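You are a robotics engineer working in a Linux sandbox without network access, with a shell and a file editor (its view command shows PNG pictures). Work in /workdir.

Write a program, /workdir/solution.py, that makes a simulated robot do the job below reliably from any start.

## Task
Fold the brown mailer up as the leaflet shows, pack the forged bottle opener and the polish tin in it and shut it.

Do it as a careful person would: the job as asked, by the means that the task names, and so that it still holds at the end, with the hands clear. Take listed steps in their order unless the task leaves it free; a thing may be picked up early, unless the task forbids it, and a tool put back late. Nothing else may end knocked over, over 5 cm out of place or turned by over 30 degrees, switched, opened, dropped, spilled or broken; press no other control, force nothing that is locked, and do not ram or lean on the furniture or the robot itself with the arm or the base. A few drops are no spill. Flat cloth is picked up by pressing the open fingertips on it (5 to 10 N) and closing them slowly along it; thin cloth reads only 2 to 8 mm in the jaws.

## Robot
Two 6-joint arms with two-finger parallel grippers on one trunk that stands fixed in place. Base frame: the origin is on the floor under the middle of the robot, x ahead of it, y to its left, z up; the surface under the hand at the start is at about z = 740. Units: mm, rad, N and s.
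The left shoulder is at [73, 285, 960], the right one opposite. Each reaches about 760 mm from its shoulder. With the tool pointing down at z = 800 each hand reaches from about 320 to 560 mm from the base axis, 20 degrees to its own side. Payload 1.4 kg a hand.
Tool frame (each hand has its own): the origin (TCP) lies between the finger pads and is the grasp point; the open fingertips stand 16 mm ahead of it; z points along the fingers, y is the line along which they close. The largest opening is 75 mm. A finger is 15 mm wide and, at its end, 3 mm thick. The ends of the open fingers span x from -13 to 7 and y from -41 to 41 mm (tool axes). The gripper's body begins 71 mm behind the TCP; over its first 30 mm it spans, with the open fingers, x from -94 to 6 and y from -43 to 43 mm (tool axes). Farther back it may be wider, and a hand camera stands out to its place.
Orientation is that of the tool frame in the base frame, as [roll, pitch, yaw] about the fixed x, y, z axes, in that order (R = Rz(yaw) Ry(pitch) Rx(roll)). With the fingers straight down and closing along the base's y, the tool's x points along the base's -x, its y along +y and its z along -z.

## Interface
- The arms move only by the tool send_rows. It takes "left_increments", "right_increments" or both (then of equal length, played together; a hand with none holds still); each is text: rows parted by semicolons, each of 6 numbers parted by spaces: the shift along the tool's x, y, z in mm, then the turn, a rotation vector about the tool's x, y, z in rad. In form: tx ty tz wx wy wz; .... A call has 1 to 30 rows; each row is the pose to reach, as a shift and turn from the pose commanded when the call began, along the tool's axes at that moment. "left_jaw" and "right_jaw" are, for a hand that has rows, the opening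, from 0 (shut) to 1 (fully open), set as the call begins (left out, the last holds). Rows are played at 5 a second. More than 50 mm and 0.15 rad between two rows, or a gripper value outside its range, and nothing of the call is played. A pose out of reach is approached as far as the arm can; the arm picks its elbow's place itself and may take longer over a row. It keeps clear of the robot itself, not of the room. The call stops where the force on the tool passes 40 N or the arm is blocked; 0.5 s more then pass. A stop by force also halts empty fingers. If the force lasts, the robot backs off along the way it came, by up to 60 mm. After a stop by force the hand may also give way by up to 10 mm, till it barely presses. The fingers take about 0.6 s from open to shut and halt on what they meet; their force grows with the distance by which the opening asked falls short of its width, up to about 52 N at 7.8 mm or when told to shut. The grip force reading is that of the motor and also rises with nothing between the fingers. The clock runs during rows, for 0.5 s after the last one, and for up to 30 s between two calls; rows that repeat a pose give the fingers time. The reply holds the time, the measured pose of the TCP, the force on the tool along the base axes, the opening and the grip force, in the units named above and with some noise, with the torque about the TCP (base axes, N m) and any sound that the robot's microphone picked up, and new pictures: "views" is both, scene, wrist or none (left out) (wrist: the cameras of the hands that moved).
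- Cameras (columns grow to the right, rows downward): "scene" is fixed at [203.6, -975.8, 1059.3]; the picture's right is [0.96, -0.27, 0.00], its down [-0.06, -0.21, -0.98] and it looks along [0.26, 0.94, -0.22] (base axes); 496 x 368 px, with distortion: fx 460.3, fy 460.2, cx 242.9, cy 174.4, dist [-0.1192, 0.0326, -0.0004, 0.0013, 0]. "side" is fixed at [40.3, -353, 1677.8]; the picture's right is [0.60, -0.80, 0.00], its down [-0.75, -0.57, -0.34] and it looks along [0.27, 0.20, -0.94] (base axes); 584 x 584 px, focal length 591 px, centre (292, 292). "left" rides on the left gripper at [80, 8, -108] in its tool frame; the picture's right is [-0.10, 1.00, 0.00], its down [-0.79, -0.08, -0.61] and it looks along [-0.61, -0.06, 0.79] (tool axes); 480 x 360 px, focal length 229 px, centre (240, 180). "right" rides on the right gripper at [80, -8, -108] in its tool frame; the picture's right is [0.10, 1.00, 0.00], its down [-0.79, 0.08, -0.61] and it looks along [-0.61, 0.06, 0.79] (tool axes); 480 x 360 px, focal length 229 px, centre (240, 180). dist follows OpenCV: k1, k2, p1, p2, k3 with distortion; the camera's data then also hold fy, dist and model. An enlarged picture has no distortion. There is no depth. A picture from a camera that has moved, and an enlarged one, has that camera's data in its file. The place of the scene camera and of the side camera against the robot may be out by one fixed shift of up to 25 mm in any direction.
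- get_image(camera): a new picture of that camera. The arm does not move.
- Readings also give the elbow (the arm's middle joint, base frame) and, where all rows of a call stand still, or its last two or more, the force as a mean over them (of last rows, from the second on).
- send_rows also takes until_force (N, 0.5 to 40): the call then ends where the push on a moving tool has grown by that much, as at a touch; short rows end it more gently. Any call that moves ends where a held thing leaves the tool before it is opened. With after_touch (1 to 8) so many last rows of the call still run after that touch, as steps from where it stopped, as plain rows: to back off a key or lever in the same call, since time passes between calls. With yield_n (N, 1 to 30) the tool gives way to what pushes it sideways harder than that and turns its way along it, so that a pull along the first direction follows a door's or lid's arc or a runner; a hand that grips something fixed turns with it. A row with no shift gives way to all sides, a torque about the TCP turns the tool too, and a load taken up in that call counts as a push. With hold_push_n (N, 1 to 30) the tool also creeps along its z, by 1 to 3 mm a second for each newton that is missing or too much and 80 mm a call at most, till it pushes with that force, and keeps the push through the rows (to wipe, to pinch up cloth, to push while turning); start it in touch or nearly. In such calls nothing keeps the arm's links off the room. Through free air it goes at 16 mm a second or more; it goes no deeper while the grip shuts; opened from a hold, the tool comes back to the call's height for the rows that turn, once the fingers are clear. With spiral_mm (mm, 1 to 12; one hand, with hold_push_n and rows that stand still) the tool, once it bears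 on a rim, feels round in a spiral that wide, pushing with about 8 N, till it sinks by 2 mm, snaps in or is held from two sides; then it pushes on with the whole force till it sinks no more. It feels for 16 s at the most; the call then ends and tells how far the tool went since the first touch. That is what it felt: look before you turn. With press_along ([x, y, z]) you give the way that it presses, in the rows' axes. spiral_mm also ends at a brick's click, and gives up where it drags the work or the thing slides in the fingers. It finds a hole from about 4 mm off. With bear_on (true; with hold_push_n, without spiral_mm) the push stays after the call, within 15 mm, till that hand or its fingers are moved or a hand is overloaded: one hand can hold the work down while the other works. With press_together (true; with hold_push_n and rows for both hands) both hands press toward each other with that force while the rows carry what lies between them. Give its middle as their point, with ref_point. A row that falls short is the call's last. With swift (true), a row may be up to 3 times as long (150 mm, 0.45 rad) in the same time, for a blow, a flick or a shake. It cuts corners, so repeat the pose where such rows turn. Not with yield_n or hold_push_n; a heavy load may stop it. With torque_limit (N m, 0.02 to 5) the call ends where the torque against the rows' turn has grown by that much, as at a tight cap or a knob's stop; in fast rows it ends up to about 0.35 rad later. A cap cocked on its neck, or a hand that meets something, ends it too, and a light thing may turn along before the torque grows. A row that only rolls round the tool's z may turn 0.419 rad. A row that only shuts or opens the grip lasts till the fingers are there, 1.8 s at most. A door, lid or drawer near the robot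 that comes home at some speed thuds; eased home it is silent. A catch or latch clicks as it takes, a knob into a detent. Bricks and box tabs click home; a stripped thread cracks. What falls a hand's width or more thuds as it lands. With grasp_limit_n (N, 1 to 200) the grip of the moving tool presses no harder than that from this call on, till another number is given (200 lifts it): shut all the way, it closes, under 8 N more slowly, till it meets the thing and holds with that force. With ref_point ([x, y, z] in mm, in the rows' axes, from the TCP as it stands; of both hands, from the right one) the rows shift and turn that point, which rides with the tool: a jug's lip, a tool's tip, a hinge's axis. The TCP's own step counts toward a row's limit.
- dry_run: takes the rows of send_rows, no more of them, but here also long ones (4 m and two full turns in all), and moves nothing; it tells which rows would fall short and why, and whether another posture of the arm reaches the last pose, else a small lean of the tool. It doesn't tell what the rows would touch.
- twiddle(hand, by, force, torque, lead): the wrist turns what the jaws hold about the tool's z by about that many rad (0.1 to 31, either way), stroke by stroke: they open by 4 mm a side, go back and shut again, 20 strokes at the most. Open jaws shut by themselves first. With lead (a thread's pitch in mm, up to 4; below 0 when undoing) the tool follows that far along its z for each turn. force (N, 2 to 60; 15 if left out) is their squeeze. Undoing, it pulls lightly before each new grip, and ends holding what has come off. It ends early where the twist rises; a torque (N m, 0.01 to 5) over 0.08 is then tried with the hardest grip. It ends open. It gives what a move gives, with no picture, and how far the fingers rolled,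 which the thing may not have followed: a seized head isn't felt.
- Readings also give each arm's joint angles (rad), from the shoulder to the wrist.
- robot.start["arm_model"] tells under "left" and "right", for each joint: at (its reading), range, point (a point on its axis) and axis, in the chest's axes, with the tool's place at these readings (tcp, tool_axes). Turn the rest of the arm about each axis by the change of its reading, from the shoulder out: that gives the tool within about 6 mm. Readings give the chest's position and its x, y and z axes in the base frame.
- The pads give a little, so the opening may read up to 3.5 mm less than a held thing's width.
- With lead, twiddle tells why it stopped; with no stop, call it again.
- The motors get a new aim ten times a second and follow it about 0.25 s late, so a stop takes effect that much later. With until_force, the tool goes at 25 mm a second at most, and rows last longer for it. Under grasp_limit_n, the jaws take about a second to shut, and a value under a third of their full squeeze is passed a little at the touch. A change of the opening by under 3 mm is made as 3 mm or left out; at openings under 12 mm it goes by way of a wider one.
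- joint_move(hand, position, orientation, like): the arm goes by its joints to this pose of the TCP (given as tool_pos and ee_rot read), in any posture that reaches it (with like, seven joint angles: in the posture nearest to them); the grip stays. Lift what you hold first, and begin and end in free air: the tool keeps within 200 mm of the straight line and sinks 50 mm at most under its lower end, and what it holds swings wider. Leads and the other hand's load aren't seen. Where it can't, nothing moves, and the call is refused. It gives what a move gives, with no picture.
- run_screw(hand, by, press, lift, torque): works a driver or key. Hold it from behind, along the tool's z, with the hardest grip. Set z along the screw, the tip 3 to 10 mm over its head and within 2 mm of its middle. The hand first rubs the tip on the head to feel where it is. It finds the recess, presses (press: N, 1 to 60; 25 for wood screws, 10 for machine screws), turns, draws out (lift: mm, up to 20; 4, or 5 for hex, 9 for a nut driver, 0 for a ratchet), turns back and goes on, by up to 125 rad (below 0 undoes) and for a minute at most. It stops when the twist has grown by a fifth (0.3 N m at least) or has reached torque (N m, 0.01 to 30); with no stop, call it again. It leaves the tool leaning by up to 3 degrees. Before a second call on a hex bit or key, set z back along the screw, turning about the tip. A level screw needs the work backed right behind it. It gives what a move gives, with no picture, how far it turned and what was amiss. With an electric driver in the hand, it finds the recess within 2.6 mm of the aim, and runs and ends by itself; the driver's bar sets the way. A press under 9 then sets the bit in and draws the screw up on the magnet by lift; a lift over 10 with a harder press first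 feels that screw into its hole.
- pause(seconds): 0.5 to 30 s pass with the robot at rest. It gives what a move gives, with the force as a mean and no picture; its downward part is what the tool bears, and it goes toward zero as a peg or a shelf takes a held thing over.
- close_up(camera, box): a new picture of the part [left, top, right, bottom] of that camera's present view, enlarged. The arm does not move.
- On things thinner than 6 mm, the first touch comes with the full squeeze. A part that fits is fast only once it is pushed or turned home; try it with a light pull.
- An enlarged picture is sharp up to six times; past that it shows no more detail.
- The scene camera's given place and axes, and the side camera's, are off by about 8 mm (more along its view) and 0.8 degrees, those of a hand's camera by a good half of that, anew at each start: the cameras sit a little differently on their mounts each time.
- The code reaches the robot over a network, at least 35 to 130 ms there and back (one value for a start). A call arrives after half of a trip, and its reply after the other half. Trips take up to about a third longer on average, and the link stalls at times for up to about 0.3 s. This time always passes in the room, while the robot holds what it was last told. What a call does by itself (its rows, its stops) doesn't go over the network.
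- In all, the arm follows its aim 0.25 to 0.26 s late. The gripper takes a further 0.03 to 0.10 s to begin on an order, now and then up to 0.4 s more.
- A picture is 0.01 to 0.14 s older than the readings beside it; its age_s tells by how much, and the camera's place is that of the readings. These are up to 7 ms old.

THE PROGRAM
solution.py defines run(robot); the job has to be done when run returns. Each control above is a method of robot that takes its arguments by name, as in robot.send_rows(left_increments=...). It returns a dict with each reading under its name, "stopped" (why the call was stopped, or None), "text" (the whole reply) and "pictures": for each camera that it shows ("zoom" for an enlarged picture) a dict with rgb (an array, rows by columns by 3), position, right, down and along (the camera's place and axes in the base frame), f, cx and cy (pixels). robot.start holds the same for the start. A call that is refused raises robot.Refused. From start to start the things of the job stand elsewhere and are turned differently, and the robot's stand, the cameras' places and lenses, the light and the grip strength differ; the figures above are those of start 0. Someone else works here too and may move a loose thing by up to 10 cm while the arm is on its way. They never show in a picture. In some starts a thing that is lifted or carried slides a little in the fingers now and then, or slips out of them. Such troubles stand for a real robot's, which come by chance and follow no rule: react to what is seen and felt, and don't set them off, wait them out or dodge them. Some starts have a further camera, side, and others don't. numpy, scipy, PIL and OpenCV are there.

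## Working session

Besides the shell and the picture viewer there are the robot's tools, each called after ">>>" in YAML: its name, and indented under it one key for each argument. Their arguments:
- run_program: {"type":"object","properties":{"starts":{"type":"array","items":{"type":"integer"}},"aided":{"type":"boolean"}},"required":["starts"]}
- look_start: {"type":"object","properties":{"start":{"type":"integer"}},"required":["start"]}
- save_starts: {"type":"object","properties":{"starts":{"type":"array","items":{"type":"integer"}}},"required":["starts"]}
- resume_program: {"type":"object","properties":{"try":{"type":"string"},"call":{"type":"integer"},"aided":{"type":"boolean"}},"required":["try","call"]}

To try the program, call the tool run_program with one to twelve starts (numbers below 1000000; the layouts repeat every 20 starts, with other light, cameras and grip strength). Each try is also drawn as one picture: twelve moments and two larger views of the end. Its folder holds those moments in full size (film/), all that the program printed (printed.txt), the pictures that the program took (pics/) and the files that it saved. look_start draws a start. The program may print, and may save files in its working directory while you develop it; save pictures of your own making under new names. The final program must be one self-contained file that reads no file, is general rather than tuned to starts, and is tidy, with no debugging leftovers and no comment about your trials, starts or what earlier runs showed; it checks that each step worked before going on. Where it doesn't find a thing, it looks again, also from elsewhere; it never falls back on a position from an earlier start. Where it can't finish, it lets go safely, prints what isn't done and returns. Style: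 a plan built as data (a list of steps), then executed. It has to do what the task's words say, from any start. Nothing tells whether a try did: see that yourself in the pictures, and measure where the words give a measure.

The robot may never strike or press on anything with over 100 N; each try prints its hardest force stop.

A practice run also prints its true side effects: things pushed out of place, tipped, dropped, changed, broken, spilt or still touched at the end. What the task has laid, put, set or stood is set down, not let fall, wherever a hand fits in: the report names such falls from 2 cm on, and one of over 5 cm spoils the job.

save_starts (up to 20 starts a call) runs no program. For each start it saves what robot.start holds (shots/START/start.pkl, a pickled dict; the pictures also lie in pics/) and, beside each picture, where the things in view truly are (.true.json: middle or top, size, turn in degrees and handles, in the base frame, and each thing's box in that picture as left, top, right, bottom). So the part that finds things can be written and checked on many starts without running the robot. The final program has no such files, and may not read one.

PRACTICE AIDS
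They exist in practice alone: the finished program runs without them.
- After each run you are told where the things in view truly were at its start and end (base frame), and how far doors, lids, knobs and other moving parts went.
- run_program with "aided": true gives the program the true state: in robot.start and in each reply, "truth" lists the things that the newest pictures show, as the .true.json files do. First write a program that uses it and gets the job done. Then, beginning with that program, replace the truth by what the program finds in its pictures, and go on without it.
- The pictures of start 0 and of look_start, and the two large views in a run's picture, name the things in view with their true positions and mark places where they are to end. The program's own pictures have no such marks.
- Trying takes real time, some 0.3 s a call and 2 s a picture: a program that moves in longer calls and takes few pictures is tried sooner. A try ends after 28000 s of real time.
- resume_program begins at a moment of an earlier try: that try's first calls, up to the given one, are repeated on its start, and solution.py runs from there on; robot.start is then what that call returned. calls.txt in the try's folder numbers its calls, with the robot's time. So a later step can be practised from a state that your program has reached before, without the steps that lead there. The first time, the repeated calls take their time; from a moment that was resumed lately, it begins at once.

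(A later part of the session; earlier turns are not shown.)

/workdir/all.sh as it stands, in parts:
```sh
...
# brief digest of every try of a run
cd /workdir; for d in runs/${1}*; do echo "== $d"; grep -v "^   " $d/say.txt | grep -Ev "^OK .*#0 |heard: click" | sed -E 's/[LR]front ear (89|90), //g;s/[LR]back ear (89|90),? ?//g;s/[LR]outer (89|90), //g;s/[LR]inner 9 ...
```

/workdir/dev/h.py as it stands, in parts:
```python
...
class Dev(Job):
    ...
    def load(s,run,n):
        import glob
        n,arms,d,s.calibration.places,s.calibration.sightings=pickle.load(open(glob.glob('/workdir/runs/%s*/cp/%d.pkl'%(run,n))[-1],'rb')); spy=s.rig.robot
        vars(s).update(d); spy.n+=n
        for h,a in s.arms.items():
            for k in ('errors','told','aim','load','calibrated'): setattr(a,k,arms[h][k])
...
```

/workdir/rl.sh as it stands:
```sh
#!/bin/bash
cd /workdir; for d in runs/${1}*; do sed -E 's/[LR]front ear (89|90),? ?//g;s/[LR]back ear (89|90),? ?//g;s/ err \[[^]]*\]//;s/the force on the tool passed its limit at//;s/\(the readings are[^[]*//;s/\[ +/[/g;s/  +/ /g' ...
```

```bash
cd /workdir && for s in 0 9 11 3 6 12; do echo "== $s"; d=$(ls -d runs/094_start$s runs/094_start${s}_* 2>/dev/null | head -1); awk '/OK  crease_wing r/{f=1} f' $d/say.txt | sed -E 's/[LR]front ear (89|90),? ?//g;s/[LR]back ear (89|90),? ?//g;s/[LR]outer (89|90),? ?//g;s/[LR]inner 9[0-9],? ?//g;s/[LR]rim (8[0-9]|9[0-3]),? ?//g;s/(front|back) (89|90),? ?//g;s/\[ +/[/g;s/  +/ /g' | head -22 | cut -c1-190; done
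```

```text
== 0
OK crease_wing r #0 n=458 t=948 0.81 [386. -12. -89.] err [-0.4 0.6 0. ] lid 2/3 tuck -4/-2 /91 /89 Rwing 93/92
 90 r[26 54 171][-2 2 -6]2 [396, -11, 747] -90 6 | Linner 89, Lwing 92, lid 5, Rwing 92, tuck 78
 landed l[-8 58 177][1 -2 -11]44 r[27 55 171][-1 1 -5]2 [397, -11, 747] -90 6 | Lwing 92, lid 4, Rwing 92, tuck 80
 120 l[-13 42 151][1 5 -4]44 [397, -11, 741] -90 0 | Linner 89, Lwing 91, lid 7, Rwing 92, tuck 113
 0 124 [7. 1. 3.] l[-11 37 149][-1 -2 -5]27 [397, -11, 741] -90 0 | Linner 89, Lwing 91, lid 7, Rwing 92, tuck 121
 12 130 [5. 2. -0.] l[-9 22 143][0 -2 -6]27 [397, -11, 741] -90 0 | back 91, Linner 89, Lwing 91, lid 15, Rwing 92, tuck 125
 !! 478 stopped in row 2 (left hand): the held thing left the tool; the commanded pose is now the []
 35 130 [-2. 3. -4.] l[-8 -1 124][1 -2 -6]25 [397, -11, 741] -90 0 | back 92, Linner 89, Lwing 91, lid 34, Rwing 92, tuck 132
 55 130 [0. 2. 0.] l[-10 -23 96][-2 -1 -2]25 [397, -11, 741] -90 0 | back 91, Linner 89, Lwing 91, lid 58, Rwing 92, tuck 132
 67 127 [-2. 2. -4.] l[-9 -28 83][0 0 -4]26 [397, -11, 741] -90 0 | back 92, Linner 89, Lwing 91, lid 67, Rwing 92, tuck 129
 74 116 [-4. 3. -9.] l[-9 -31 76][-1 -1 -5]32 [397, -11, 741] -90 0 | back 92, Linner 89, Lwing 91, lid 71, Rwing 92, tuck 120
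 !! 487 stopped in row 11 (left hand): the held thing left the tool; the commanded pose is now the []
 35 140 [5. 1. 2.] l[-11 -6 118][-1 0 -3]21 [401, -12, 741] -90 0 | back 91, Linner 89, Lwing 91, lid 44, Rwing 92, tuck 133
 !! 490 stopped in row 5 (left hand): the held thing left the tool; the commanded pose is now the []
 55 140 [4. 1. 1.] l[-10 -24 95][-1 1 -4]21 [401, -12, 741] -90 0 | back 91, Linner 89, Lwing 91, lid 62, Rwing 92, tuck 130
 67 137 [1. 1. -1.] l[-11 -29 80][-1 0 -3]21 [402, -12, 741] -90 0 | back 91, Linner 89, Lwing 91, lid 72, Rwing 92, tuck 128
 74 116 [-3. 1. -5.] l[-11 -32 72][2 3 -4]32 [402, -11, 741] -90 0 | back 91, Linner 89, Lwing 91, lid 75, Rwing 92, tuck 107
 !! 498 stopped in row 14 (left hand): the held thing left the tool; the commanded pose is now the []
 helped l[-11 -34 70][3 3 -6]31 r[35 -16 71][-1 2 -4]0 [402, -11, 741] -90 0 | back 91, Linner 89, Lwing 91, lid 80, Rwing 92, tuck 105
 opened l[-9 -30 74][5 4 -6]41 r[35 -16 70][0 -4 -4]0 [402, -11, 741] -90 0 | back 91, Linner 89, Lwing 91, lid 81, Rwing 92, tuck 105
 out l[-57 -66 109][-3 -1 1]41 r[36 -16 69][0 0 -1]0 [402, -11, 741] -90 0 | back 91, Lwing 91, lid 81, Rwing 92, tuck 97
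 home l[-58 -67 109][-2 -1 1]41 r[36 -17 56][-1 1 -15]0 [402, -11, 741] -90 0 | back 91, Lwing 91, lid 91, Rwing 92, tuck 88
== 9
OK crease_wing r #1 n=496 t=1027 0.76 [389. -28. -87.] err [-0.5 1. 0.4] lid -1/-1 tuck -5/nan /92 /87 Rwing 89/92 /92 /87
 90 r[27 55 170][0 1 -7]2 [391, -29, 743] -86 1 | Lwing 90, lid -2, Rinner 87, Rwing 92, tuck 80
 landed l[-11 61 176][1 -2 -12]44 r[27 55 170][-1 1 -5]2 [391, -29, 742] -86 0 | Lwing 90, lid -3, Rinner 87, Rwing 92, tuck 81
 120 l[-12 45 153][0 1 -5]44 [391, -29, 741] -86 0 | Linner 87, Lwing 90, Rwing 92, tuck 116
 0 124 [4. 0. 2.] l[-11 40 150][-2 -3 -4]27 [391, -29, 741] -86 0 | Linner 87, Lwing 90, lid 2, Rwing 92, tuck 126
 !! 514 stopped in row 2 (left hand): the held thing left the tool; the commanded pose is now the []
 12 130 [-0. 1. 1.] l[-11 27 142][-1 -3 -5]27 [391, -29, 741] -86 0 | back 91, Linner 87, Lwing 90, lid 9, Rwing 92, tuck 132
 35 130 [-8. 1. -3.] l[-9 4 123][1 -3 -5]26 [391, -29, 741] -86 0 | back 92, Linner 87, Lwing 90, lid 28, Rwing 92, tuck 139
 55 130 [-7. 2. -4.] l[-9 -16 100][-2 -3 -1]26 [391, -29, 741] -86 0 | back 92, Linner 87, Lwing 90, lid 50, Rwing 92, tuck 140
 67 127 [-8. 3. -8.] l[-8 -22 86][0 -1 -4]27 [391, -29, 741] -86 0 | back 92, Linner 87, Lwing 90, lid 60, Rwing 92, tuck 140
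 74 116 [-8. 3. -9.] l[-8 -28 76][0 0 -5]32 [391, -29, 741] -86 0 | back 92, Linner 87, Lwing 90, lid 67, Rwing 92, tuck 132
 !! 525 stopped in row 4 (left hand): the held thing left the tool; the commanded pose is now the []
 35 140 [2. -2. 5.] l[-14 -3 115][2 2 -1]20 [389, -28, 741] -86 0 | back 91, Linner 87, Lwing 90, lid 37, Rwing 92, tuck 150
 55 140 [1. 0. 2.] l[-11 -21 94][-2 -2 0]20 [389, -28, 741] -86 0 | back 91, Linner 87, Lwing 90, lid 56, Rwing 92, tuck 150
 67 137 [-0. 0. -2.] l[-11 -27 82][-1 0 -4]21 [389, -28, 741] -86 0 | back 92, Linner 87, Lwing 90, lid 65, Rwing 92, tuck 148
 74 116 [-4. -1. -5.] l[-12 -31 72][1 1 -4]29 [389, -28, 741] -86 0 | back 92, Linner 87, Lwing 90, lid 70, Rwing 92, tuck 133
 helped l[-15 -37 65][0 0 -1]24 r[35 -17 72][0 0 -3]0 [388, -27, 741] -86 0 | back 91, Lwing 90, lid 78, Rinner 87, Rwing 92, tuck 140
 opened l[-17 -37 64][1 1 0]41 r[35 -17 72][0 0 -3]0 [388, -27, 741] -86 0 | back 92, Lwing 90, lid 78, Rinner 87, Rwing 92, tuck 118
 out l[-58 -71 107][-2 -1 1]41 r[35 -17 72][0 0 -3]0 [388, -27, 741] -86 0 | back 91, Lwing 90, lid 78, Rinner 87, Rwing 92, tuck 99
 home l[-58 -71 107][-1 -1 1]41 r[35 -17 55][0 0 -14]0 [388, -27, 741] -86 0 | back 91, lid 91, Rinner 87, Rwing 92, tuck 91
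OK shut #0 n=546 t=1123 0.85 [385. -26. -86.] err [-0.4 1.7 0.1] lid 87/90 tuck 87/nan /92 /87 /92 /87
DONE
== 11
OK crease_wing r #0 n=526 t=1078 0.80 [382. -7. -94.] err [0.8 -0.7 -0.1] lid -2/-3 tuck -1/nan /90 Rwing 88/91 /92 /87
 90 r[26 56 171][0 0 -6]2 [374, -4, 741] -93 0 | Lwing 91, lid -6, Rinner 87, Rwing 91, tuck 82
 landed l[-10 62 178][1 -3 -11]44 r[25 57 172][-1 2 -5]2 [374, -4, 742] -93 0 | Lwing 91, lid -6, Rinner 87, Rwing 91, tuck 83
 120 l[-12 51 154][0 1 -4]44 [374, -4, 741] -93 0 | Lwing 91, lid -4, Rwing 91, tuck 117
 0 124 [0. -0. 2.] l[-11 44 151][-1 -4 -5]28 [374, -4, 741] -93 0 | Lwing 91, Rwing 91, tuck 126
 12 130 [-2. 1. -0.] l[-11 29 143][1 -3 -5]25 [374, -4, 741] -93 0 | back 91, Lwing 91, lid 10, Rwing 91, tuck 133
 35 130 [-6. 2. -4.] l[-9 2 125][1 -3 -6]25 [374, -4, 741] -93 0 | back 92, Lwing 91, lid 30, Rwing 91, tuck 137
 55 130 [-4. 3. -4.] l[-9 -18 100][-1 -2 0]25 [374, -4, 741] -93 0 | back 92, Lwing 91, lid 52, Rwing 90, tuck 138
 67 127 [-5. 3. -7.] l[-8 -24 85][1 0 -4]25 [374, -4, 741] -93 0 | back 91, Lwing 91, lid 64, Rwing 90, tuck 138
 74 116 [-6. 3. -9.] l[-9 -29 76][0 -1 -2]30 [374, -4, 741] -93 0 | back 92, Lwing 91, lid 70, Rwing 90, tuck 128
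 !! 554 stopped in row 3 (left hand): the held thing left the tool; the commanded pose is now the []
 35 140 [2. -0. 4.] l[-11 -2 116][0 2 -1]20 [374, -5, 741] -93 0 | Lwing 91, lid 40, Rwing 90, tuck 146
 55 140 [0. 1. 0.] l[-10 -20 96][-2 -2 -1]20 [374, -5, 741] -93 0 | back 91, Lwing 91, lid 57, Rwing 90, tuck 145
 67 137 [-2. 2. -1.] l[-10 -26 80][0 1 -4]21 [375, -5, 741] -93 0 | back 91, Lwing 91, lid 68, Rwing 90, tuck 142
 74 116 [-4. 2. -6.] l[-10 -31 73][0 0 -4]30 [374, -5, 741] -93 0 | back 92, Lwing 91, lid 72, Rwing 90, tuck 126
 helped l[-12 -35 68][0 0 -2]30 r[36 -14 76][1 -1 -3]0 [374, -5, 741] -93 0 | back 92, Lwing 91, lid 76, Rinner 87, Rwing 90, tuck 119
 opened l[-13 -35 69][-1 -1 1]41 r[36 -14 76][1 -1 -3]0 [374, -5, 741] -93 0 | back 91, Lwing 91, lid 76, Rinner 87, Rwing 90, tuck 111
 out l[-57 -70 108][-2 -2 2]41 r[36 -15 75][0 -1 -2]0 [374, -4, 741] -93 0 | back 91, Lwing 91, lid 76, Rinner 87, Rwing 90, tuck 100
 home l[-58 -70 108][-2 -1 1]41 r[38 -15 56][1 -2 -12]0 [374, -4, 741] -93 0 | back 91, lid 91, Rinner 87, Rwing 90, tuck 89
OK shut #0 n=575 t=1174 0.84 [382. -6. -93.] err [1.2 -0.3 -0.1] lid 88/91 tuck 86/nan /90 /92 /87
DONE
real 1694 s [374, -4, 741] -93 0 | back 91, Lwing 91, lid 91, Rinner 87, Rwing 90
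== 3
OK crease_wing r #0 n=475 t=991 0.82 [393. -6. -91.] err [0.4 -0. -0.3] lid -0/-1 tuck -2/nan Rwing 90/92 /91 /89
 90 r[26 55 173][0 0 -7]2 [399, -6, 748] -91 6 | Lwing 91, lid 3, Rinner 89, Rwing 92, tuck 80
 landed l[-11 62 177][1 0 -10]44 r[26 55 173][0 1 -5]2 [399, -6, 747] -91 6 | Lwing 91, lid 3, Rinner 89, Rwing 92, tuck 80
 120 l[-14 47 151][-1 1 -4]44 [399, -6, 745] -91 4 | Lwing 91, lid 2, Rwing 92, tuck 115
 0 124 [3. -1. 2.] l[-12 41 150][-1 -4 -4]28 [399, -6, 741] -91 0 | Lwing 91, lid 2, Rwing 92, tuck 125
 !! 493 stopped in row 3 (left hand): the held thing left the tool; the commanded pose is now the []
 12 130 [-1. 1. -0.] l[-10 28 143][0 -2 -5]26 [399, -6, 741] -91 0 | back 91, Lwing 91, lid 10, Rwing 92, tuck 130
 35 130 [-7. 2. -2.] l[-10 3 123][1 -2 -6]26 [399, -6, 741] -91 0 | back 92, Lwing 91, lid 30, Rwing 92, tuck 136
 55 130 [-5. 2. -3.] l[-9 -17 100][-1 -2 -1]26 [399, -6, 741] -91 0 | back 92, Lwing 91, lid 52, Rwing 92, tuck 138
 67 127 [-6. 2. -7.] l[-9 -24 85][0 0 -4]26 [398, -6, 741] -91 0 | back 92, Lwing 91, lid 63, Rwing 92, tuck 137
 74 116 [-7. 1. -8.] l[-10 -28 75][1 0 -5]32 [399, -6, 741] -91 0 | back 91, Lwing 91, lid 69, Rwing 92, tuck 127
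 !! 504 stopped in row 4 (left hand): the held thing left the tool; the commanded pose is now the []
 35 140 [3. -2. 3.] l[-13 -4 117][0 2 0]20 [399, -5, 741] -91 0 | back 91, Lwing 91, lid 39, Rwing 92, tuck 146
 55 140 [1. 0. 0.] l[-11 -20 96][-2 -2 0]20 [399, -5, 741] -91 0 | back 91, Lwing 91, lid 57, Rwing 92, tuck 145
 67 137 [-3. 2. -4.] l[-10 -25 83][0 -1 -3]21 [400, -6, 741] -91 0 | back 91, Lwing 91, lid 66, Rwing 92, tuck 143
 74 116 [-7. 3. -7.] l[-9 -28 74][1 2 -3]32 [401, -6, 741] -90 0 | back 91, Lwing 91, lid 71, Rwing 92, tuck 122
 TROUBLE shut 512 the lid does not go in []
 failed l[-9 -28 74][1 2 -3]32 [401, -6, 741] -90 0 | back 91, Lwing 91, lid 71, Rwing 92, tuck 122
 !! 514 stopped in row 4 (left hand): the held thing left the tool; the commanded pose is now the []
NOT shut #0 n=521 t=1052 0.85 [390. 6. -90.] err [2.2 -1. -0.3] lid 42/40 tuck 83/86 /91 /89
 TROUBLE shut 521 the right hand does not reach [312. -83. 834.] ['shut:1914', 'clasp_lid:1884']
 failed [394, 6, 741] -90 0 | back 91, Lwing 91, lid 40, Rinner 89, Rwing 92, tuck 86
== 6
OK crease_wing r #3 n=582 t=1194 0.77 [391. 0. -90.] err [0.2 0.8 0.2] lid -2/-3 tuck -3/nan /93 /86 Rwing 86/90
 90 r[27 56 170][-1 1 -6]2 [391, -5, 741] -91 0 | Lwing 90, lid -5, Rwing 90, tuck 82
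 landed l[-11 61 177][1 -2 -12]44 r[27 56 170][-1 0 -5]2 [391, -5, 741] -91 0 | Lwing 90, lid -5, Rwing 90, tuck 82
 120 l[-12 49 153][1 3 -4]44 [391, -5, 741] -91 0 | Linner 86, Lwing 90, lid -3, Rwing 90, tuck 120
 0 124 [2. 0. 3.] l[-11 42 149][0 -1 -4]27 [391, -5, 741] -91 0 | Linner 86, Lwing 90, Rwing 90, tuck 129
 12 130 [-1. 1. -0.] l[-10 28 143][-1 -3 -5]26 [391, -5, 741] -91 0 | back 91, Linner 86, Lwing 90, lid 8, Rwing 90, tuck 133
 35 130 [-8. 2. -4.] l[-9 4 124][1 -2 -6]26 [391, -5, 741] -91 0 | back 92, Linner 86, Lwing 90, lid 28, Rwing 90, tuck 139
 55 130 [-6. 2. -4.] l[-10 -17 100][-1 -2 -3]26 [391, -5, 741] -91 0 | back 92, Linner 86, Lwing 90, lid 50, Rwing 90, tuck 140
 67 127 [-6. 3. -4.] l[-9 -24 83][1 1 -5]26 [391, -5, 741] -91 0 | back 91, Linner 86, Lwing 90, lid 63, Rwing 90, tuck 140
 74 116 [-8. 4. -9.] l[-7 -27 76][2 1 -5]32 [391, -5, 741] -91 0 | back 91, Linner 86, Lwing 90, lid 68, Rwing 90, tuck 131
 !! 610 stopped in row 4 (left hand): the held thing left the tool; the commanded pose is now the []
 35 140 [-0. -0. 5.] l[-12 -1 115][0 2 -1]20 [393, -6, 741] -90 0 | back 91, Linner 86, Lwing 90, lid 38, Rwing 90, tuck 148
 55 140 [-1. 0. 1.] l[-11 -19 95][-2 -1 -1]20 [392, -5, 741] -90 0 | back 91, Linner 87, Lwing 90, lid 56, Rwing 90, tuck 148
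 67 137 [-2. 0. -3.] l[-11 -25 83][0 0 -4]21 [392, -4, 741] -90 0 | back 91, Linner 87, Lwing 90, lid 65, Rwing 90, tuck 146
 74 116 [-6. 1. -7.] l[-11 -30 74][1 1 -3]32 [392, -4, 741] -90 0 | back 92, Linner 87, Lwing 90, lid 69, Rwing 90, tuck 127
 TROUBLE shut 618 the lid does not go in []
 failed l[-11 -30 74][1 1 -3]32 [392, -4, 741] -90 0 | back 92, Linner 87, Lwing 90, lid 69, Rwing 90, tuck 127
NOT shut #0 n=626 t=1254 0.80 [382. 9. -91.] err [0.7 0.7 0.3] lid 40/39 tuck 83/85 /93 /87
 TROUBLE shut 626 the right hand does not reach [303. -78. 837.] ['shut:1914', 'clasp_lid:1884']
 failed [384, 4, 741] -92 0 | back 91, Linner 87, Lwing 90, lid 39, Rwing 90, tuck 85
NOT shut #1 n=632 t=1261 0.81 [382. 10. -91.] err [0.5 1.3 0.4] lid 41/39 tuck 83/85 /93 /87
 TROUBLE shut 632 the right hand does not reach [303. -78. 836.] ['shut:1914', 'clasp_lid:1884']
== 12
OK crease_wing r #0 n=497 t=1050 0.75 [384. -7. -93.] err [0.8 -1.9 -0.4] lid 0/0 tuck -3/nan /91 /89 Rwing 85/91 /89
 90 r[26 56 172][0 1 -7]2 [384, -7, 743] -92 2 | Lwing 91, Rinner 89, Rwing 91, tuck 80
 landed l[-11 61 177][1 -2 -10]44 r[27 55 171][-1 1 -6]2 [384, -7, 742] -92 1 | Lwing 91, lid -3, Rinner 89, Rwing 91, tuck 81
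 120 l[-12 47 154][1 2 -6]44 [384, -7, 741] -92 0 | Linner 89, Lwing 91, lid 4, Rwing 91, tuck 115
 0 124 [3. 0. -0.] l[-11 41 153][-1 -3 -4]28 [384, -7, 741] -92 0 | Linner 89, Lwing 91, lid 3, Rwing 91, tuck 122
 12 130 [-1. 1. -3.] l[-10 28 146][0 -2 -6]27 [384, -7, 741] -92 0 | back 91, Linner 89, Lwing 91, lid 10, Rwing 91, tuck 127
 35 130 [-6. 3. -6.] l[-9 2 127][1 -2 -7]25 [384, -7, 741] -92 0 | back 92, Linner 89, Lwing 91, lid 31, Rwing 91, tuck 135
 55 130 [-3. 2. -3.] l[-10 -19 99][-1 -2 -2]25 [384, -7, 741] -92 0 | back 92, Linner 89, Lwing 91, lid 55, Rwing 91, tuck 136
 67 127 [-5. 3. -6.] l[-9 -25 84][0 0 -5]26 [384, -7, 741] -92 0 | back 91, Linner 89, Lwing 91, lid 65, Rwing 91, tuck 134
 74 116 [-5. 3. -8.] l[-9 -30 75][0 -1 -3]31 [385, -7, 741] -93 0 | back 92, Linner 89, Lwing 91, lid 70, Rwing 91, tuck 124
 !! 525 stopped in row 4 (left hand): the held thing left the tool; the commanded pose is now the []
 !! 526 stopped in row 2 (left hand): the held thing left the tool; the commanded pose is now the []
 35 140 [1. -0. 2.] l[-12 -2 118][0 2 0]20 [389, -8, 741] -92 0 | back 91, Linner 89, Lwing 91, lid 40, Rwing 91, tuck 141
 55 140 [-0. 1. -1.] l[-10 -20 98][-2 -2 1]20 [388, -8, 741] -92 0 | back 91, Linner 89, Lwing 91, lid 58, Rwing 91, tuck 139
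 67 137 [-2. 2. -5.] l[-10 -25 84][0 0 -3]21 [389, -8, 741] -92 0 | back 91, Linner 89, Lwing 91, lid 67, Rwing 91, tuck 137
 74 116 [-6. 3. -7.] l[-9 -29 74][1 1 -3]30 [389, -8, 741] -93 0 | back 92, Linner 89, Lwing 91, lid 73, Rwing 91, tuck 118
 TROUBLE shut 534 the lid does not go in []
 failed l[-9 -29 74][1 1 -3]30 [389, -8, 741] -93 0 | back 92, Linner 89, Lwing 91, lid 73, Rwing 91, tuck 118
NOT shut #0 n=542 t=1114 0.85 [388. -3. -93.] err [2.4 -1.2 -0.5] lid 43/42 tuck 79/83 /90 /89 /90
 TROUBLE shut 542 the right hand does not reach [302. -88. 834.] ['shut:1914', 'clasp_lid:1884']
 failed [387, -4, 741] -93 0 | back 91, Linner 89, Lwing 91, lid 42, Rwing 91, tuck 83
NOT shut #1 n=548 t=1122 0.85 [388. -2. -93.] err [1.9 0.1 -0.3] lid 43/42 tuck 80/83 /90 /89 /90
```

```bash
cd /workdir && ls -d runs/094*; for s in 1 3; do echo "== $s"; d=runs/094_start$s; awk '/OK  seat r/{f=1} f' $d/say.txt | sed -E 's/[LR]front ear (89|90),? ?//g;s/[LR]back ear (89|90),? ?//g;s/[LR]outer (89|90),? ?//g;s/[LR]inner 9[0-9],? ?//g;s/[LR]rim (8[0-9]|9[0-3]),? ?//g;s/(front|back) (89|90),? ?//g;s/\[ +/[/g;s/  +/ /g' | head -16 | cut -c1-210; done; grep -E "roll_sec|seat|pack|locate|park" runs/094_start1/say.txt | cut -c1-200 | head -30
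```

```text
runs/094_start0
runs/094_start1
runs/094_start11
runs/094_start12
runs/094_start13
runs/094_start18
runs/094_start19
runs/094_start3
runs/094_start5
runs/094_start6
runs/094_start8
runs/094_start9
== 1
OK seat r #0 n=399 t=855 0.79 [417. 2. -94.] err [0.4 -0.3 -0.5] /93 /87 /92 /87
NOT pack o #0 n=418 t=887 0.78 [417. 3. -94.] err [0.4 0.7 -0.2] /93 /87 /92 /87
 tray opener 0 1200 1.0
OK locate o #0 n=420 t=892
 tray tin 0 0 1.0
 tray tin 0 0 1.0
NOT pack t #0 n=449 t=957 0.76 [290. -74. -80.] err [0.9 -0.6 -0.1] /95 /92 /87
 tray tin 0 2720 1.0
OK locate t #0 n=452 t=968 tin [370. 6. 101.] true [369.0, 8.0, 750.0] -127.0 0
 TROUBLE park t 452 the tin cannot be taken where it lies []
NOT park t #0 n=456 t=997 tin [370. 6. 101.] true [369.0, 8.0, 750.0] -127.0 0
 TROUBLE park t 456 the tin cannot be taken where it lies []
NOT park t #1 n=460 t=1025 tin [370. 6. 101.] true [369.0, 8.0, 750.0] -127.0 0
 TROUBLE park t 460 the tin cannot be taken where it lies []
NOT park t #2 n=464 t=1054 tin [370. 6. 101.] true [369.0, 8.0, 750.0] -127.0 0
 TROUBLE park t 464 the tin cannot be taken where it lies []
== 3
OK seat r #0 n=394 t=824 0.78 [381. 1. -92.] err [1. -0.3 -0.4] /91 /88
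 TROUBLE pack o 395 the right hand does not reach [572. -287. 796.] ['pack:1395', 'pick_up:1355']
NOT pack o #0 n=401 t=839 0.80 [381. -0. -92.] err [1. -1.6 -0.5] /91 /88 opener [574. -291. -12.] true [577.0, -291.0, 750.0] 169.0 0
NOT park o #0 n=418 t=865
 tray opener 0 1336 1.0
OK locate o #0 n=420 t=871
NOT pack t #0 n=439 t=904 0.75 [358. -49. -115.] err [2.1 -0.5 -0.2] /91 /88
 tray tin 1960 360 1.0
OK locate t #0 n=441 t=910
OK bring_home #0 n=449 t=926 0.78 [393. -7. -91.] err [0.8 -0.9 -0.1] /91 /89
OK crease_wing l #0 n=462 t=958 0.84 [394. -7. -91.] err [0.5 -0.5 -0.2] lid 1/0 tuck -3/nan Lwing 86/91 /91 /89
OK crease_wing r #0 n=475 t=991 0.82 [393. -6. -91.] err [0.4 -0. -0.3] lid -0/-1 tuck -2/nan Rwing 90/92 /91 /89
 90 r[26 55 173][0 0 -7]2 [399, -6, 748] -91 6 | Lwing 91, lid 3, Rinner 89, Rwing 92, tuck 80
 landed l[-11 62 177][1 0 -10]44 r[26 55 173][0 1 -5]2 [399, -6, 747] -91 6 | Lwing 91, lid 3, Rinner 89, Rwing 92, tuck 80
 120 l[-14 47 151][-1 1 -4]44 [399, -6, 745] -91 4 | Lwing 91, lid 2, Rwing 92, tuck 115
 0 124 [3. -1. 2.] l[-12 41 150][-1 -4 -4]28 [399, -6, 741] -91 0 | Lwing 91, lid 2, Rwing 92, tuck 125
OK  locate o #0 n=7 t=22 opener [ 600. -257.   86.] true [604.0, -256.0, 750.0] 82.0 0
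OK  locate t #0 n=8 t=25 tin [615. 229.   6.] true [615.0, 225.0, 750.0] -121.0 0
OK  seat l #0 n=349 t=776 0.75 [416.   0. -95.] err [ 0.2 -0.9 -0.3] Lrim 84/93 Linner 96/86
OK  roll_second_side #0 n=391 t=838 0.71 [417.  -0. -94.] err [ 0.9 -2.1 -0.4] Lrim 84/93 Linner 96/87 Rback ear 81/90 Router 78/90 Rrim 70/80 Rinner 114/100
OK  seat r #0 n=399 t=855 0.79 [417.   2. -94.] err [ 0.4 -0.3 -0.5] Lrim 84/93 Linner 96/87 Rrim 84/92 Rinner 96/87
NOT pack o #0 n=418 t=887 0.78 [417.   3. -94.] err [ 0.4  0.7 -0.2] Lrim 84/93 Linner 96/87 Rrim 84/92 Rinner 96/87
OK  locate o #0 n=420 t=892
NOT pack t #0 n=449 t=957 0.76 [290. -74. -80.] err [ 0.9 -0.6 -0.1] Lrim 84/95 Rrim 84/92 Rinner 96/87
OK  locate t #0 n=452 t=968 tin [370.   6. 101.] true [369.0, 8.0, 750.0] -127.0 0
  TROUBLE park t 452 the tin cannot be taken where it lies []
NOT park t #0 n=456 t=997 tin [370.   6. 101.] true [369.0, 8.0, 750.0] -127.0 0
  TROUBLE park t 456 the tin cannot be taken where it lies []
NOT park t #1 n=460 t=1025 tin [370.   6. 101.] true [369.0, 8.0, 750.0] -127.0 0
  TROUBLE park t 460 the tin cannot be taken where it lies []
NOT park t #2 n=464 t=1054 tin [370.   6. 101.] true [369.0, 8.0, 750.0] -127.0 0
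  TROUBLE park t 464 the tin cannot be taken where it lies []
NOT park t #3 n=468 t=1082 tin [370.   6. 101.] true [369.0, 8.0, 750.0] -127.0 0
  TROUBLE park t 468 the tin cannot be taken where it lies []
NOT park t #4 n=472 t=1109 tin [370.   6. 101.] true [369.0, 8.0, 750.0] -127.0 0
  TROUBLE park t 472 the tin cannot be taken where it lies []
NOT park t #5 n=476 t=1136 tin [370.   6. 101.] true [369.0, 8.0, 750.0] -127.0 0
  TROUBLE park t 476 the tin cannot be taken where it lies []
NOT park t #6 n=480 t=1164 tin [370.   6. 101.] true [369.0, 8.0, 750.0] -127.0 0
  TROUBLE park t 480 the tin cannot be taken where it lies []
NOT park t #7 n=484 t=1191 tin [370.   6. 101.] true [369.0, 8.0, 750.0] -127.0 0
```

```bash
cd /workdir && grep -n "def in_tray" -A28 src/c_*.py | cut -d- -f3- | head -60; cat sheet.py; cat lg.py; tail -12 runs/094_start3/printed.txt | cut -c1-300
```

```text
src/c_vision.py:186:def in_tray(name, view, camera, box):
    """Whether the tray's brown floor shows enough of the tin's green or the opener's grey."""
    u, v = np.meshgrid(np.arange(-86, 87, 2), np.arange(-50, 51, 2))
    floor = apply(box, np.stack([u, v, np.full(u.shape, 12)], -1))
    light, brown, green = (view.flatten(image, camera, floor) for image in (view.light, view.brown, view.green))
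    brown, green = brown * light / (light - 29), green - np.nanpercentile(green, 30)
    grey = (brown < np.nanpercentile(brown, 70) - 0.07) & (green < 0.03)
    say('  tray', name, 4 * np.sum(green > 0.06), 4 * np.sum(grey), np.isfinite(brown).mean().round(2))
    return 4 * np.sum(green > 0.06) > 700 if name == 'tin' else 4 * np.sum(grey) > 1100


import sys,pickle,glob,cv2,numpy as np
def sheet(run,cols=4,sel=None,w=470,cams=None):
    d=sorted(glob.glob('/workdir/runs/%s*'%run))[-1]; L=pickle.load(open(d+'/log.pkl','rb')); ims=[]
    for i,(n,k,r,tag) in enumerate(L):
        if i==0: continue
        for c,p in (r.get('pictures') or {}).items():
            if cams and c not in cams: continue
            im=p['rgb'][:,:,::-1].astype('f4'); im=np.clip(im*125/im.mean()*.85,0,255).astype('u1'); s=w/im.shape[1]; im=cv2.resize(im,None,fx=s,fy=s,interpolation=cv2.INTER_AREA)
            H=int(w*.75); o=np.zeros((H,w,3),'u1'); a=max(0,(im.shape[0]-H)//2); im=im[a:a+H]; o[:im.shape[0],:im.shape[1]]=im[:,:w]
            cv2.putText(o,'%d %s'%(len(ims),tag),(3,14),0,.5,(0,255,255),1); ims.append(o)
    print(d,len(ims))
    if sel: ims=[ims[i] for i in sel if -len(ims)<=i<len(ims)]
    while len(ims)%cols: ims.append(ims[0]*0)
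    cv2.imwrite('/workdir/w/o.png',np.vstack([np.hstack(ims[i:i+cols]) for i in range(0,len(ims),cols)]))
if __name__=='__main__':
    a=sys.argv; sheet(a[1],int(a[2]) if len(a)>2 else 4,list(eval(a[3])) if len(a)>3 and a[3] else None,int(a[4]) if len(a)>4 else 400,a[5].split(',') if len(a)>5 else None)
import pickle,sys,glob,numpy as np
d=sorted(glob.glob('/workdir/runs/%s*'%sys.argv[1]))[-1]; L=pickle.load(open(d+'/log.pkl','rb'))
last=int(open(d+'/calls.txt').read().split('\n')[-2].split()[0]); o=last-(len(L)-1)
H=sys.argv[4:] or ['left','right']
for i,(n,k,r,t) in enumerate(L):
    if int(sys.argv[2])<=i+o<=int(sys.argv[3]) and 'left_width' in r:
        print(i+o,n[:4],*['%s%s F%s w%.1f g%.0f'%(h[0],np.round(r[h+'_tool_pos']).astype(int).tolist(),np.round(r[h+'_contact_force']).astype(int).tolist(),r[h+'_width'],r[h+'_finger_force']) for h in H])
```

```bash
cd /workdir && python3 lg.py 094_start3 419 436 left | cut -c1-200
```

```text
419 send l[330, 238, 960] F[1, -1, -1] w75.0 g0
420 send l[330, 238, 960] F[0, 0, 1] w75.0 g0
421 send l[488, 222, 851] F[-2, 1, 1] w75.0 g0
422 send l[527, 218, 795] F[-5, 0, 1] w75.0 g0
423 send l[526, 219, 768] F[0, 0, 1] w75.0 g0
424 send l[521, 220, 756] F[-1, 1, 8] w75.0 g0
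425 send l[526, 221, 759] F[-2, 0, -1] w75.0 g0
426 send l[525, 220, 758] F[1, 0, 0] w68.1 g0
427 send l[525, 220, 758] F[1, 0, 0] w58.0 g0
428 send l[527, 220, 759] F[-2, 0, 0] w48.1 g29
429 paus l[527, 220, 759] F[-1, 0, 0] w48.1 g30
430 send l[526, 220, 778] F[0, 1, -2] w48.1 g29
431 send l[368, 206, 779] F[2, 1, -1] w48.1 g29
432 send l[358, -1, 831] F[-3, 3, 0] w48.1 g29
433 send l[358, -1, 775] F[0, 0, 1] w48.1 g29
434 send l[360, -2, 765] F[-2, 0, 6] w48.1 g29
435 send l[358, -1, 764] F[0, -1, 4] w48.1 g29
436 send l[359, -2, 767] F[3, -4, -2] w48.1 g29
```

```bash
cd /workdir && python3 lg.py 094_start3 436 440 left | cut -c1-200; python3 - <<'E'
import pickle,glob,numpy as np
for run,a,b in (('094_start1',424,450),('094_start3',394,421)):
    d='/workdir/runs/'+run; L=pickle.load(open(d+'/log.pkl','rb'))
    print(run)
    for i,(n,k,r,t) in enumerate(L):
        if a<=i<=b and 'left_width' in r:
            h='left' if run.endswith('1') else 'right'
            if n=='send_rows' and h+'_increments' not in k: continue
            T=[ (x['name'][:6],x['centre'],x.get('tilt')) for x in r.get('truth') or [] if x['name'] in('polish tin','forged bottle opener','brown mailer')] if r.get('pictures') else ''
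            print(i,t,np.round(r[h+'_tool_pos']).astype(int).tolist(),np.round(r[h+'_contact_force']).astype(int).tolist(),r[h+'_width'],r.get('stopped') or '',T)
E
```

```text
436 send l[359, -2, 767] F[3, -4, -2] w48.1 g29
437 send l[360, -2, 767] F[2, -2, 0] w58.9 g0
438 send l[323, 0, 857] F[3, -3, -2] w59.1 g0
439 send l[329, 236, 962] F[2, 1, 0] w75.0 g0
440 send l[358, -22, 906] F[-3, 2, 0] w75.0 g0
094_start1
424 pack t [583, 223, 857] [-4, 1, 1] 74.9  [('brown ', [298.0, -73.0, 741.0], 0), ('forged', [309.0, -62.0, 753.0], 0), ('polish', [615.0, 225.0, 750.0], 0)]
425 pack t [403, 18, 909] [3, -3, 0] 74.9  [('brown ', [298.0, -73.0, 742.0], 2), ('forged', [308.0, -62.0, 754.0], 2), ('polish', [615.0, 225.0, 750.0], 0)]
426 pack t [366, 239, 961] [4, 1, 1] 74.9  
427 pack t [294, 298, 999] [1, 1, 1] 74.9  [('brown ', [298.0, -73.0, 741.0], 0), ('forged', [309.0, -62.0, 753.0], 0), ('polish', [615.0, 225.0, 750.0], 0)]
428 pack t [582, 219, 856] [-4, 2, 0] 74.9  [('brown ', [298.0, -73.0, 741.0], 0), ('forged', [309.0, -62.0, 753.0], 0), ('polish', [615.0, 225.0, 750.0], 0)]
429 pack t [616, 222, 801] [8, -2, 0] 74.9  
430 pack t [615, 222, 773] [-2, 0, 1] 74.9  
431 pack t [608, 222, 760] [3, -1, 8] 74.8  
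432 pack t [612, 221, 762] [9, -2, 0] 74.9  
433 pack t [612, 222, 762] [3, 0, 1] 67.9  
434 pack t [612, 222, 762] [2, 0, 0] 57.8  
435 pack t [614, 222, 763] [-3, 0, 0] 48.1  
436 pack t [614, 222, 763] [-4, 1, 0] 48.1  
437 pack t [614, 223, 782] [6, -1, -3] 48.1  
438 pack t [411, 205, 780] [3, 0, -1] 48.1  
439 pack t [389, -4, 832] [-5, 5, 0] 48.1  
440 pack t [351, -7, 784] [-6, -3, 20] 48.1  
441 pack t [343, 1, 768] [-7, -1, 25] 48.1  
442 pack t [343, 2, 769] [-8, 0, 18] 48.1  
443 pack t [363, 2, 771] [-6, 5, 10] 48.1  
444 pack t [363, 1, 772] [-2, 0, 9] 59.2  
445 pack t [353, -3, 861] [2, -3, -1] 59.2  
446 pack t look [361, 239, 960] [2, 0, 1] 75.0  [('brown ', [290.0, -74.0, 741.0], 0), ('forged', [309.0, -69.0, 753.0], 0), ('polish', [369.0, 8.0, 750.0], 0)]
447 pack t look [303, 166, 991] [0, 1, 0] 75.0  [('brown ', [290.0, -74.0, 741.0], 0), ('forged', [309.0, -69.0, 753.0], 0), ('polish', [369.0, 8.0, 750.0], 0)]
448 pack t look [421, 257, 982] [-2, -1, -1] 75.0  [('brown ', [290.0, -74.0, 741.0], 0), ('forged', [309.0, -69.0, 753.0], 0), ('polish', [369.0, 8.0, 750.0], 0)]
449 locate t [264, -55, 909] [-2, 3, 2] 75.0  [('brown ', [273.0, -98.0, 741.0], 7), ('forged', [288.0, -90.0, 755.0], 7), ('polish', [369.0, 8.0, 750.0], 0)]
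450 locate t [247, 156, 963] [1, -1, 2] 75.0  
094_start3
394 seat r look [336, -234, 960] [1, 0, 0] 74.5  [('brown ', [386.0, 1.0, 741.0], 0), ('forged', [577.0, -291.0, 750.0], 0), ('polish', [527.0, 222.0, 750.0], 0)]
395 pack o [553, -265, 857] [-6, -2, 0] 74.5  [('brown ', [386.0, 1.0, 741.0], 0), ('forged', [577.0, -291.0, 750.0], 0), ('polish', [527.0, 222.0, 750.0], 0)]
398 pack o [552, -265, 856] [5, 0, 0] 74.5  
399 pack o [551, -265, 856] [5, 1, 0] 74.5  
400 pack o [551, -316, 856] [-1, 0, -1] 74.5  
401 pack o look [335, -233, 961] [2, -1, 0] 74.5  [('brown ', [386.0, 1.0, 741.0], 0), ('forged', [577.0, -291.0, 750.0], 0), ('polish', [527.0, 222.0, 750.0], 0)]
402 park o [547, -283, 854] [2, -1, 0] 74.5  [('brown ', [386.0, 1.0, 741.0], 0), ('forged', [577.0, -291.0, 750.0], 0), ('polish', [527.0, 222.0, 750.0], 0)]
403 park o [574, -291, 796] [1, 0, 1] 47.6  
404 park o [575, -291, 768] [-1, 1, 2] 47.6  
405 park o [570, -291, 757] [2, 0, 8] 47.6  
406 park o [574, -291, 759] [-7, 0, 1] 47.6  
407 park o [573, -292, 759] [4, 0, 0] 36.6  
408 park o [573, -292, 759] [1, 0, 0] 26.7  
409 park o [573, -292, 759] [-5, 1, 0] 18.6  
410 park o [573, -292, 759] [-4, 1, 0] 18.6  
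411 park o [572, -292, 778] [-8, 1, -2] 18.6  
412 park o [391, -376, 778] [2, 0, -3] 18.6  
413 park o [391, -376, 772] [-3, 0, -1] 18.6  
414 park o [389, -376, 759] [-1, 0, 4] 18.6  
415 park o [388, -376, 757] [1, -1, 14] 18.6  
416 park o [390, -376, 758] [1, -1, 4] 18.6  
417 park o [390, -376, 758] [0, 0, -1] 28.8  
418 park o [363, -370, 852] [1, 0, -2] 28.8  
419 locate o [371, -16, 908] [-3, -2, 1] 75.0  [('brown ', [354.0, 36.0, 742.0], 0), ('forged', [393.0, -373.0, 750.0], 0), ('polish', [527.0, 222.0, 750.0], 0)]
420 locate o [335, -236, 962] [4, 0, 2] 75.0  
```

```bash
cd /workdir && python3 - <<'E'
import pickle,glob,numpy as np
for run,a,b in (('094_start1',416,424),):
    d='/workdir/runs/'+run; L=pickle.load(open(d+'/log.pkl','rb'))
    for i,(n,k,r,t) in enumerate(L):
        if a<=i<=b and 'left_width' in r:
            T=[ (x['name'][:6],x['centre'],x.get('tilt')) for x in r.get('truth') or [] if x['name'] in('brown mailer',)]+[(x['name'][13:],round(x['now'])) for x in r.get('truth') or [] if 'now' in x and ('lid' in x['name'] or 'tuck' in x['name'])] if r.get('pictures') else ''
            print(i,t,*[(np.round(r[h+'_tool_pos']).astype(int).tolist(),np.round(r[h+'_contact_force']).astype(int).tolist()) for h in('left','right')],r.get('stopped') or '',T)
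E
python3 sheet.py 094_start1 4 '' 100 left,right >/dev/null; python3 - <<'E'
import pickle,cv2,numpy as np
L=pickle.load(open('/workdir/runs/094_start1/log.pkl','rb'))
ims=[]
for i in (418,419,421,422,425):
    for c,p in (L[i][2].get('pictures') or {}).items():
        im=p['rgb'][:,:,::-1].copy(); cv2.putText(im,'%d %s'%(i,c),(3,14),0,.5,(0,255,255),1); ims.append(cv2.resize(im,(400,300)))
while len(ims)%3: ims.append(ims[0]*0)
cv2.imwrite('/workdir/w/o.png',np.vstack([np.hstack(ims[i:i+3]) for i in range(0,len(ims),3)]))
E
```

```text
416 pack o ([365, 235, 960], [-1, 0, 1]) ([420, -34, 859], [0, 0, -2])  
417 pack o look ([364, 236, 961], [0, -1, 0]) ([362, -237, 959], [1, -1, 1])  [('brown ', [418.0, 0.0, 741.0], 0), ('right lid wing', 0), ('left lid wing', 20)]
418 locate o ([364, 236, 961], [0, -1, -2]) ([406, -33, 905], [2, 0, 0])  [('brown ', [418.0, 0.0, 741.0], 0), ('tuck flap', 0), ('lid', -2), ('right lid wing', 0), ('left lid wing', 20)]
419 locate o ([364, 236, 961], [0, 0, 0]) ([363, -235, 957], [2, 1, 2])  
420 pack t ([574, 224, 859], [-1, 0, 1]) ([363, -235, 957], [2, 0, 0])  [('brown ', [418.0, 0.0, 741.0], 0), ('left lid wing', 20), ('right lid wing', 0)]
421 pack t ([404, 19, 911], [-2, 4, -1]) ([363, -235, 957], [2, 0, 0])  [('brown ', [298.0, -73.0, 742.0], 0), ('tuck flap', 2), ('lid', 6), ('left lid wing', 21), ('right lid wing', 0)]
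422 pack t ([366, 238, 961], [4, 1, 0]) ([363, -235, 957], [1, 0, 0])  
423 pack t ([294, 298, 1001], [1, 0, 0]) ([363, -235, 957], [1, 0, 0])  [('brown ', [298.0, -73.0, 741.0], 0), ('right lid wing', 0), ('tuck flap', 1), ('lid', 1), ('left lid wing', 21)]
424 pack t ([583, 223, 857], [-4, 1, 1]) ([363, -235, 957], [0, 0, 0])  [('brown ', [298.0, -73.0, 741.0], 0), ('right lid wing', 0), ('tuck flap', 1), ('lid', 1), ('left lid wing', 21)]
```

View /workdir/w/o.png

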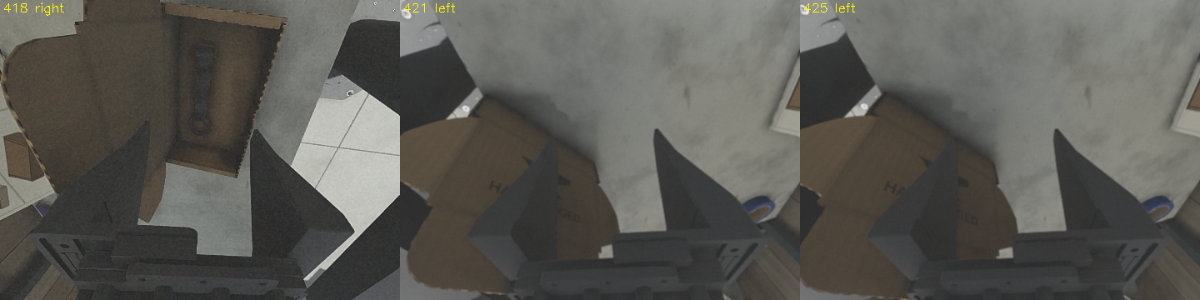

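```bash
cd /workdir && grep -n "def find_ware" -B32 -A32 src/c_vision.py | cut -d- -f2- | head -90; head -14 runs/094_start13/say.txt | cut -c1-200; head -12 runs/094_start18/say.txt | cut -c1-200; python3 - <<'E'
import pickle,cv2,numpy as np
ims=[]
for run,idx in (('094_start1',(420,424,428)),('094_start13',None),('094_start18',None)):
    L=pickle.load(open('/workdir/runs/%s/log.pkl'%run,'rb'))
    if idx is None: idx=[i for i,l in enumerate(L) if l[3].startswith('park') and l[2].get('pictures')][:3]
    for i in idx:
        for c,p in (L[i][2].get('pictures') or {}).items():
            im=p['rgb'][:,:,::-1].copy(); cv2.putText(im,'%s %d %s'%(run,i,c),(3,14),0,.5,(0,255,255),1); ims.append(cv2.resize(im,(440,330)))
while len(ims)%3: ims.append(ims[0]*0)
cv2.imwrite('/workdir/w/o.png',np.vstack([np.hstack(ims[i:i+3]) for i in range(0,len(ims),3)]))
E
```

```text
        seen, found, xy, across = find_edges(view, now, points, FLAT_NORMALS, span)
        if found.sum() < 40:
            return None
        points, xy, across = points[found], xy[found], across[found]
        fit = least_squares(lambda x: np.r_[((view.project(camera @ nudge(x), points)[0] - xy) * across).sum(1),
                                            x * scale / 30], x, loss='cauchy', f_scale=scale, max_nfev=15)
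        x = fit.x
    good = (np.abs(fit.fun[:-6]) < 0.8).sum()
    if good < max(50, 0.7 * seen.sum()):
        return None
    spread = np.linalg.inv(fit.jac.T @ fit.jac) + 0.3 ** 2 * np.eye(6)
    return camera @ nudge(x), np.linalg.cholesky(np.linalg.inv(spread)).T


Patch = namedtuple('Patch', 'place length width area inner around')


def patches(mask, unseen, grid):
    """Each patch in the mask that is wholly in view, with the cells that it covers and those just around it."""
    count, labels = cv2.connectedComponents(cv2.morphologyEx(mask.astype(np.uint8), cv2.MORPH_CLOSE, disc(3)))
    cut = labels[cv2.dilate(unseen.astype(np.uint8), disc(3)) > 0]
    for k in np.setdiff1d(np.flatnonzero(np.bincount(labels.ravel(), minlength=count) > 150), np.r_[0, cut]):
        cells = (labels == k).astype(np.uint8)
        points = grid[cells > 0][:, :2]
        mean = points.mean(0)
        axes = np.linalg.svd(points - mean, full_matrices=False)[2]
        low, high = np.percentile((points - mean) @ axes.T, (0.3, 99.7), axis=0)
        place = on_table(*(mean + axes[0] * (low[0] + high[0]) / 2), np.degrees(np.arctan2(*axes[0, ::-1])))
        yield Patch(place, *(high - low), 4 * len(points), cells > cv2.erode(cells, disc(5)),
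                    (cv2.dilate(cells, disc(7)) > cv2.dilate(cells, disc(3))) & ~unseen)


165:def find_ware(name, view, camera):
    """Places where the view shows the green tin or the dark, long opener on the table."""
    grid = table_grid(2, 11)
    light, brown, green = (view.flatten(image, camera, grid) for image in (view.light, view.brown, view.green))
    unseen = np.isnan(light) | (np.linalg.norm(grid[..., :2] - camera[:2, 3], axis=-1) > 2 * (camera[2, 3] - TABLE_Z))
    if unseen.all():
        return []
    brown, green = brown - np.percentile(brown[~unseen], 30), green - np.median(green[~unseen])
    if name == 'tin':
        return [p.place for p in patches(green > 0.09, unseen, grid) if 42 < p.length < 90 and 38 < p.width < 64 and p.area > 1200]
    ground = cv2.morphologyEx(np.nan_to_num(light), cv2.MORPH_CLOSE, disc(31))
    for ratio in (0.62, 0.68, 0.74, 0.55):
        dark = (light < ratio * ground) & (np.abs(brown) < 0.075) & (green < 0.06)
        found = [p.place for p in patches(dark, unseen, grid)
                 if 120 < p.length < 160 and 25 < p.width < 60 and 2000 < p.area < 5500
                 and np.median(light[p.around]) > 1.22 * np.median(light[p.inner]) and np.percentile(brown[p.around], 70) < 0.05]
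        if found:
            break
    return found


def in_tray(name, view, camera, box):
    """Whether the tray's brown floor shows enough of the tin's green or the opener's grey."""
    u, v = np.meshgrid(np.arange(-86, 87, 2), np.arange(-50, 51, 2))
    floor = apply(box, np.stack([u, v, np.full(u.shape, 12)], -1))
    light, brown, green = (view.flatten(image, camera, floor) for image in (view.light, view.brown, view.green))
    brown, green = brown * light / (light - 29), green - np.nanpercentile(green, 30)
    grey = (brown < np.nanpercentile(brown, 70) - 0.07) & (green < 0.03)
    say('  tray', name, 4 * np.sum(green > 0.06), 4 * np.sum(grey), np.isfinite(brown).mean().round(2))
    return 4 * np.sum(green > 0.06) > 700 if name == 'tin' else 4 * np.sum(grey) > 1100


OK  calibrate #0 n=6 t=19 off [ 3.5 -5.  -0.5] 0.92 [ 423.  135. -122.] err [ 0. -0.  0.]
OK  locate o #0 n=8 t=24 opener [ 494. -243.  105.] true [497.0, -238.0, 750.0] -73.0 0
OK  locate t #0 n=9 t=27 tin [634. 394.  -2.] true [622.0, 400.0, 750.0] 5.0 0
NOT park o #0 n=26 t=53
OK  locate o #0 n=27 t=57 opener [ 385. -378.  103.] true [391.0, -377.0, 750.0] -74.0 0
  TROUBLE park t 35 the tin is not where it was seen []
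NOT park t #0 n=39 t=97 tin [634. 394.  -7.] true [622.0, 400.0, 750.0] 5.0 0
  TROUBLE park t 47 the tin is not where it was seen []
NOT park t #1 n=51 t=136 tin [633. 392.  11.] true [622.0, 400.0, 750.0] 5.0 0
  TROUBLE park t 59 the tin is not where it was seen []
NOT park t #2 n=63 t=176 tin [635. 392.  14.] true [622.0, 400.0, 750.0] 5.0 0
  TROUBLE park t 71 the tin is not where it was seen []
NOT park t #3 n=75 t=216 tin [635. 393.   6.] true [622.0, 400.0, 750.0] 5.0 0
  TROUBLE park t 83 the tin is not where it was seen []
OK  calibrate #0 n=7 t=23 off [-6.8 -0.9  0. ] 0.88 [ 308.  103. -107.] err [ 0. -0.  0.]
OK  locate o #0 n=12 t=36 opener [ 200. -233.  -85.] true [204.0, -232.0, 750.0] -86.0 0
OK  locate t #0 n=13 t=39 tin [507. 339.  10.] true [509.0, 340.0, 750.0] -7.0 0
  !! 21 stopped in row 2 (right hand): the force on the tool passed its limit at 40 N (the reading []
  TROUBLE park o 21 stopped in row 2 (right hand): the force on the tool passed its limit at 40 N (the readings are from after the ['park:1389', 'pick_up:1361']
NOT park o #0 n=27 t=63 opener [ 202. -227.  -86.] true [204.0, -232.0, 750.0] -86.0 0
  TROUBLE park o 33 the opener is not to be seen ['park:1389']
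NOT park o #1 n=37 t=84 opener [ 202. -227.  -86.] true [188.0, -229.0, 750.0] -85.0 0
  TROUBLE park o 43 the opener is not to be seen ['park:1389']
NOT park o #2 n=47 t=109 opener [ 202. -227.  -86.] true [188.0, -229.0, 750.0] -85.0 0
  TROUBLE park o 53 the opener is not to be seen ['park:1389']
NOT park o #3 n=57 t=134 opener [ 202. -227.  -86.] true [188.0, -229.0, 750.0] -85.0 0
```

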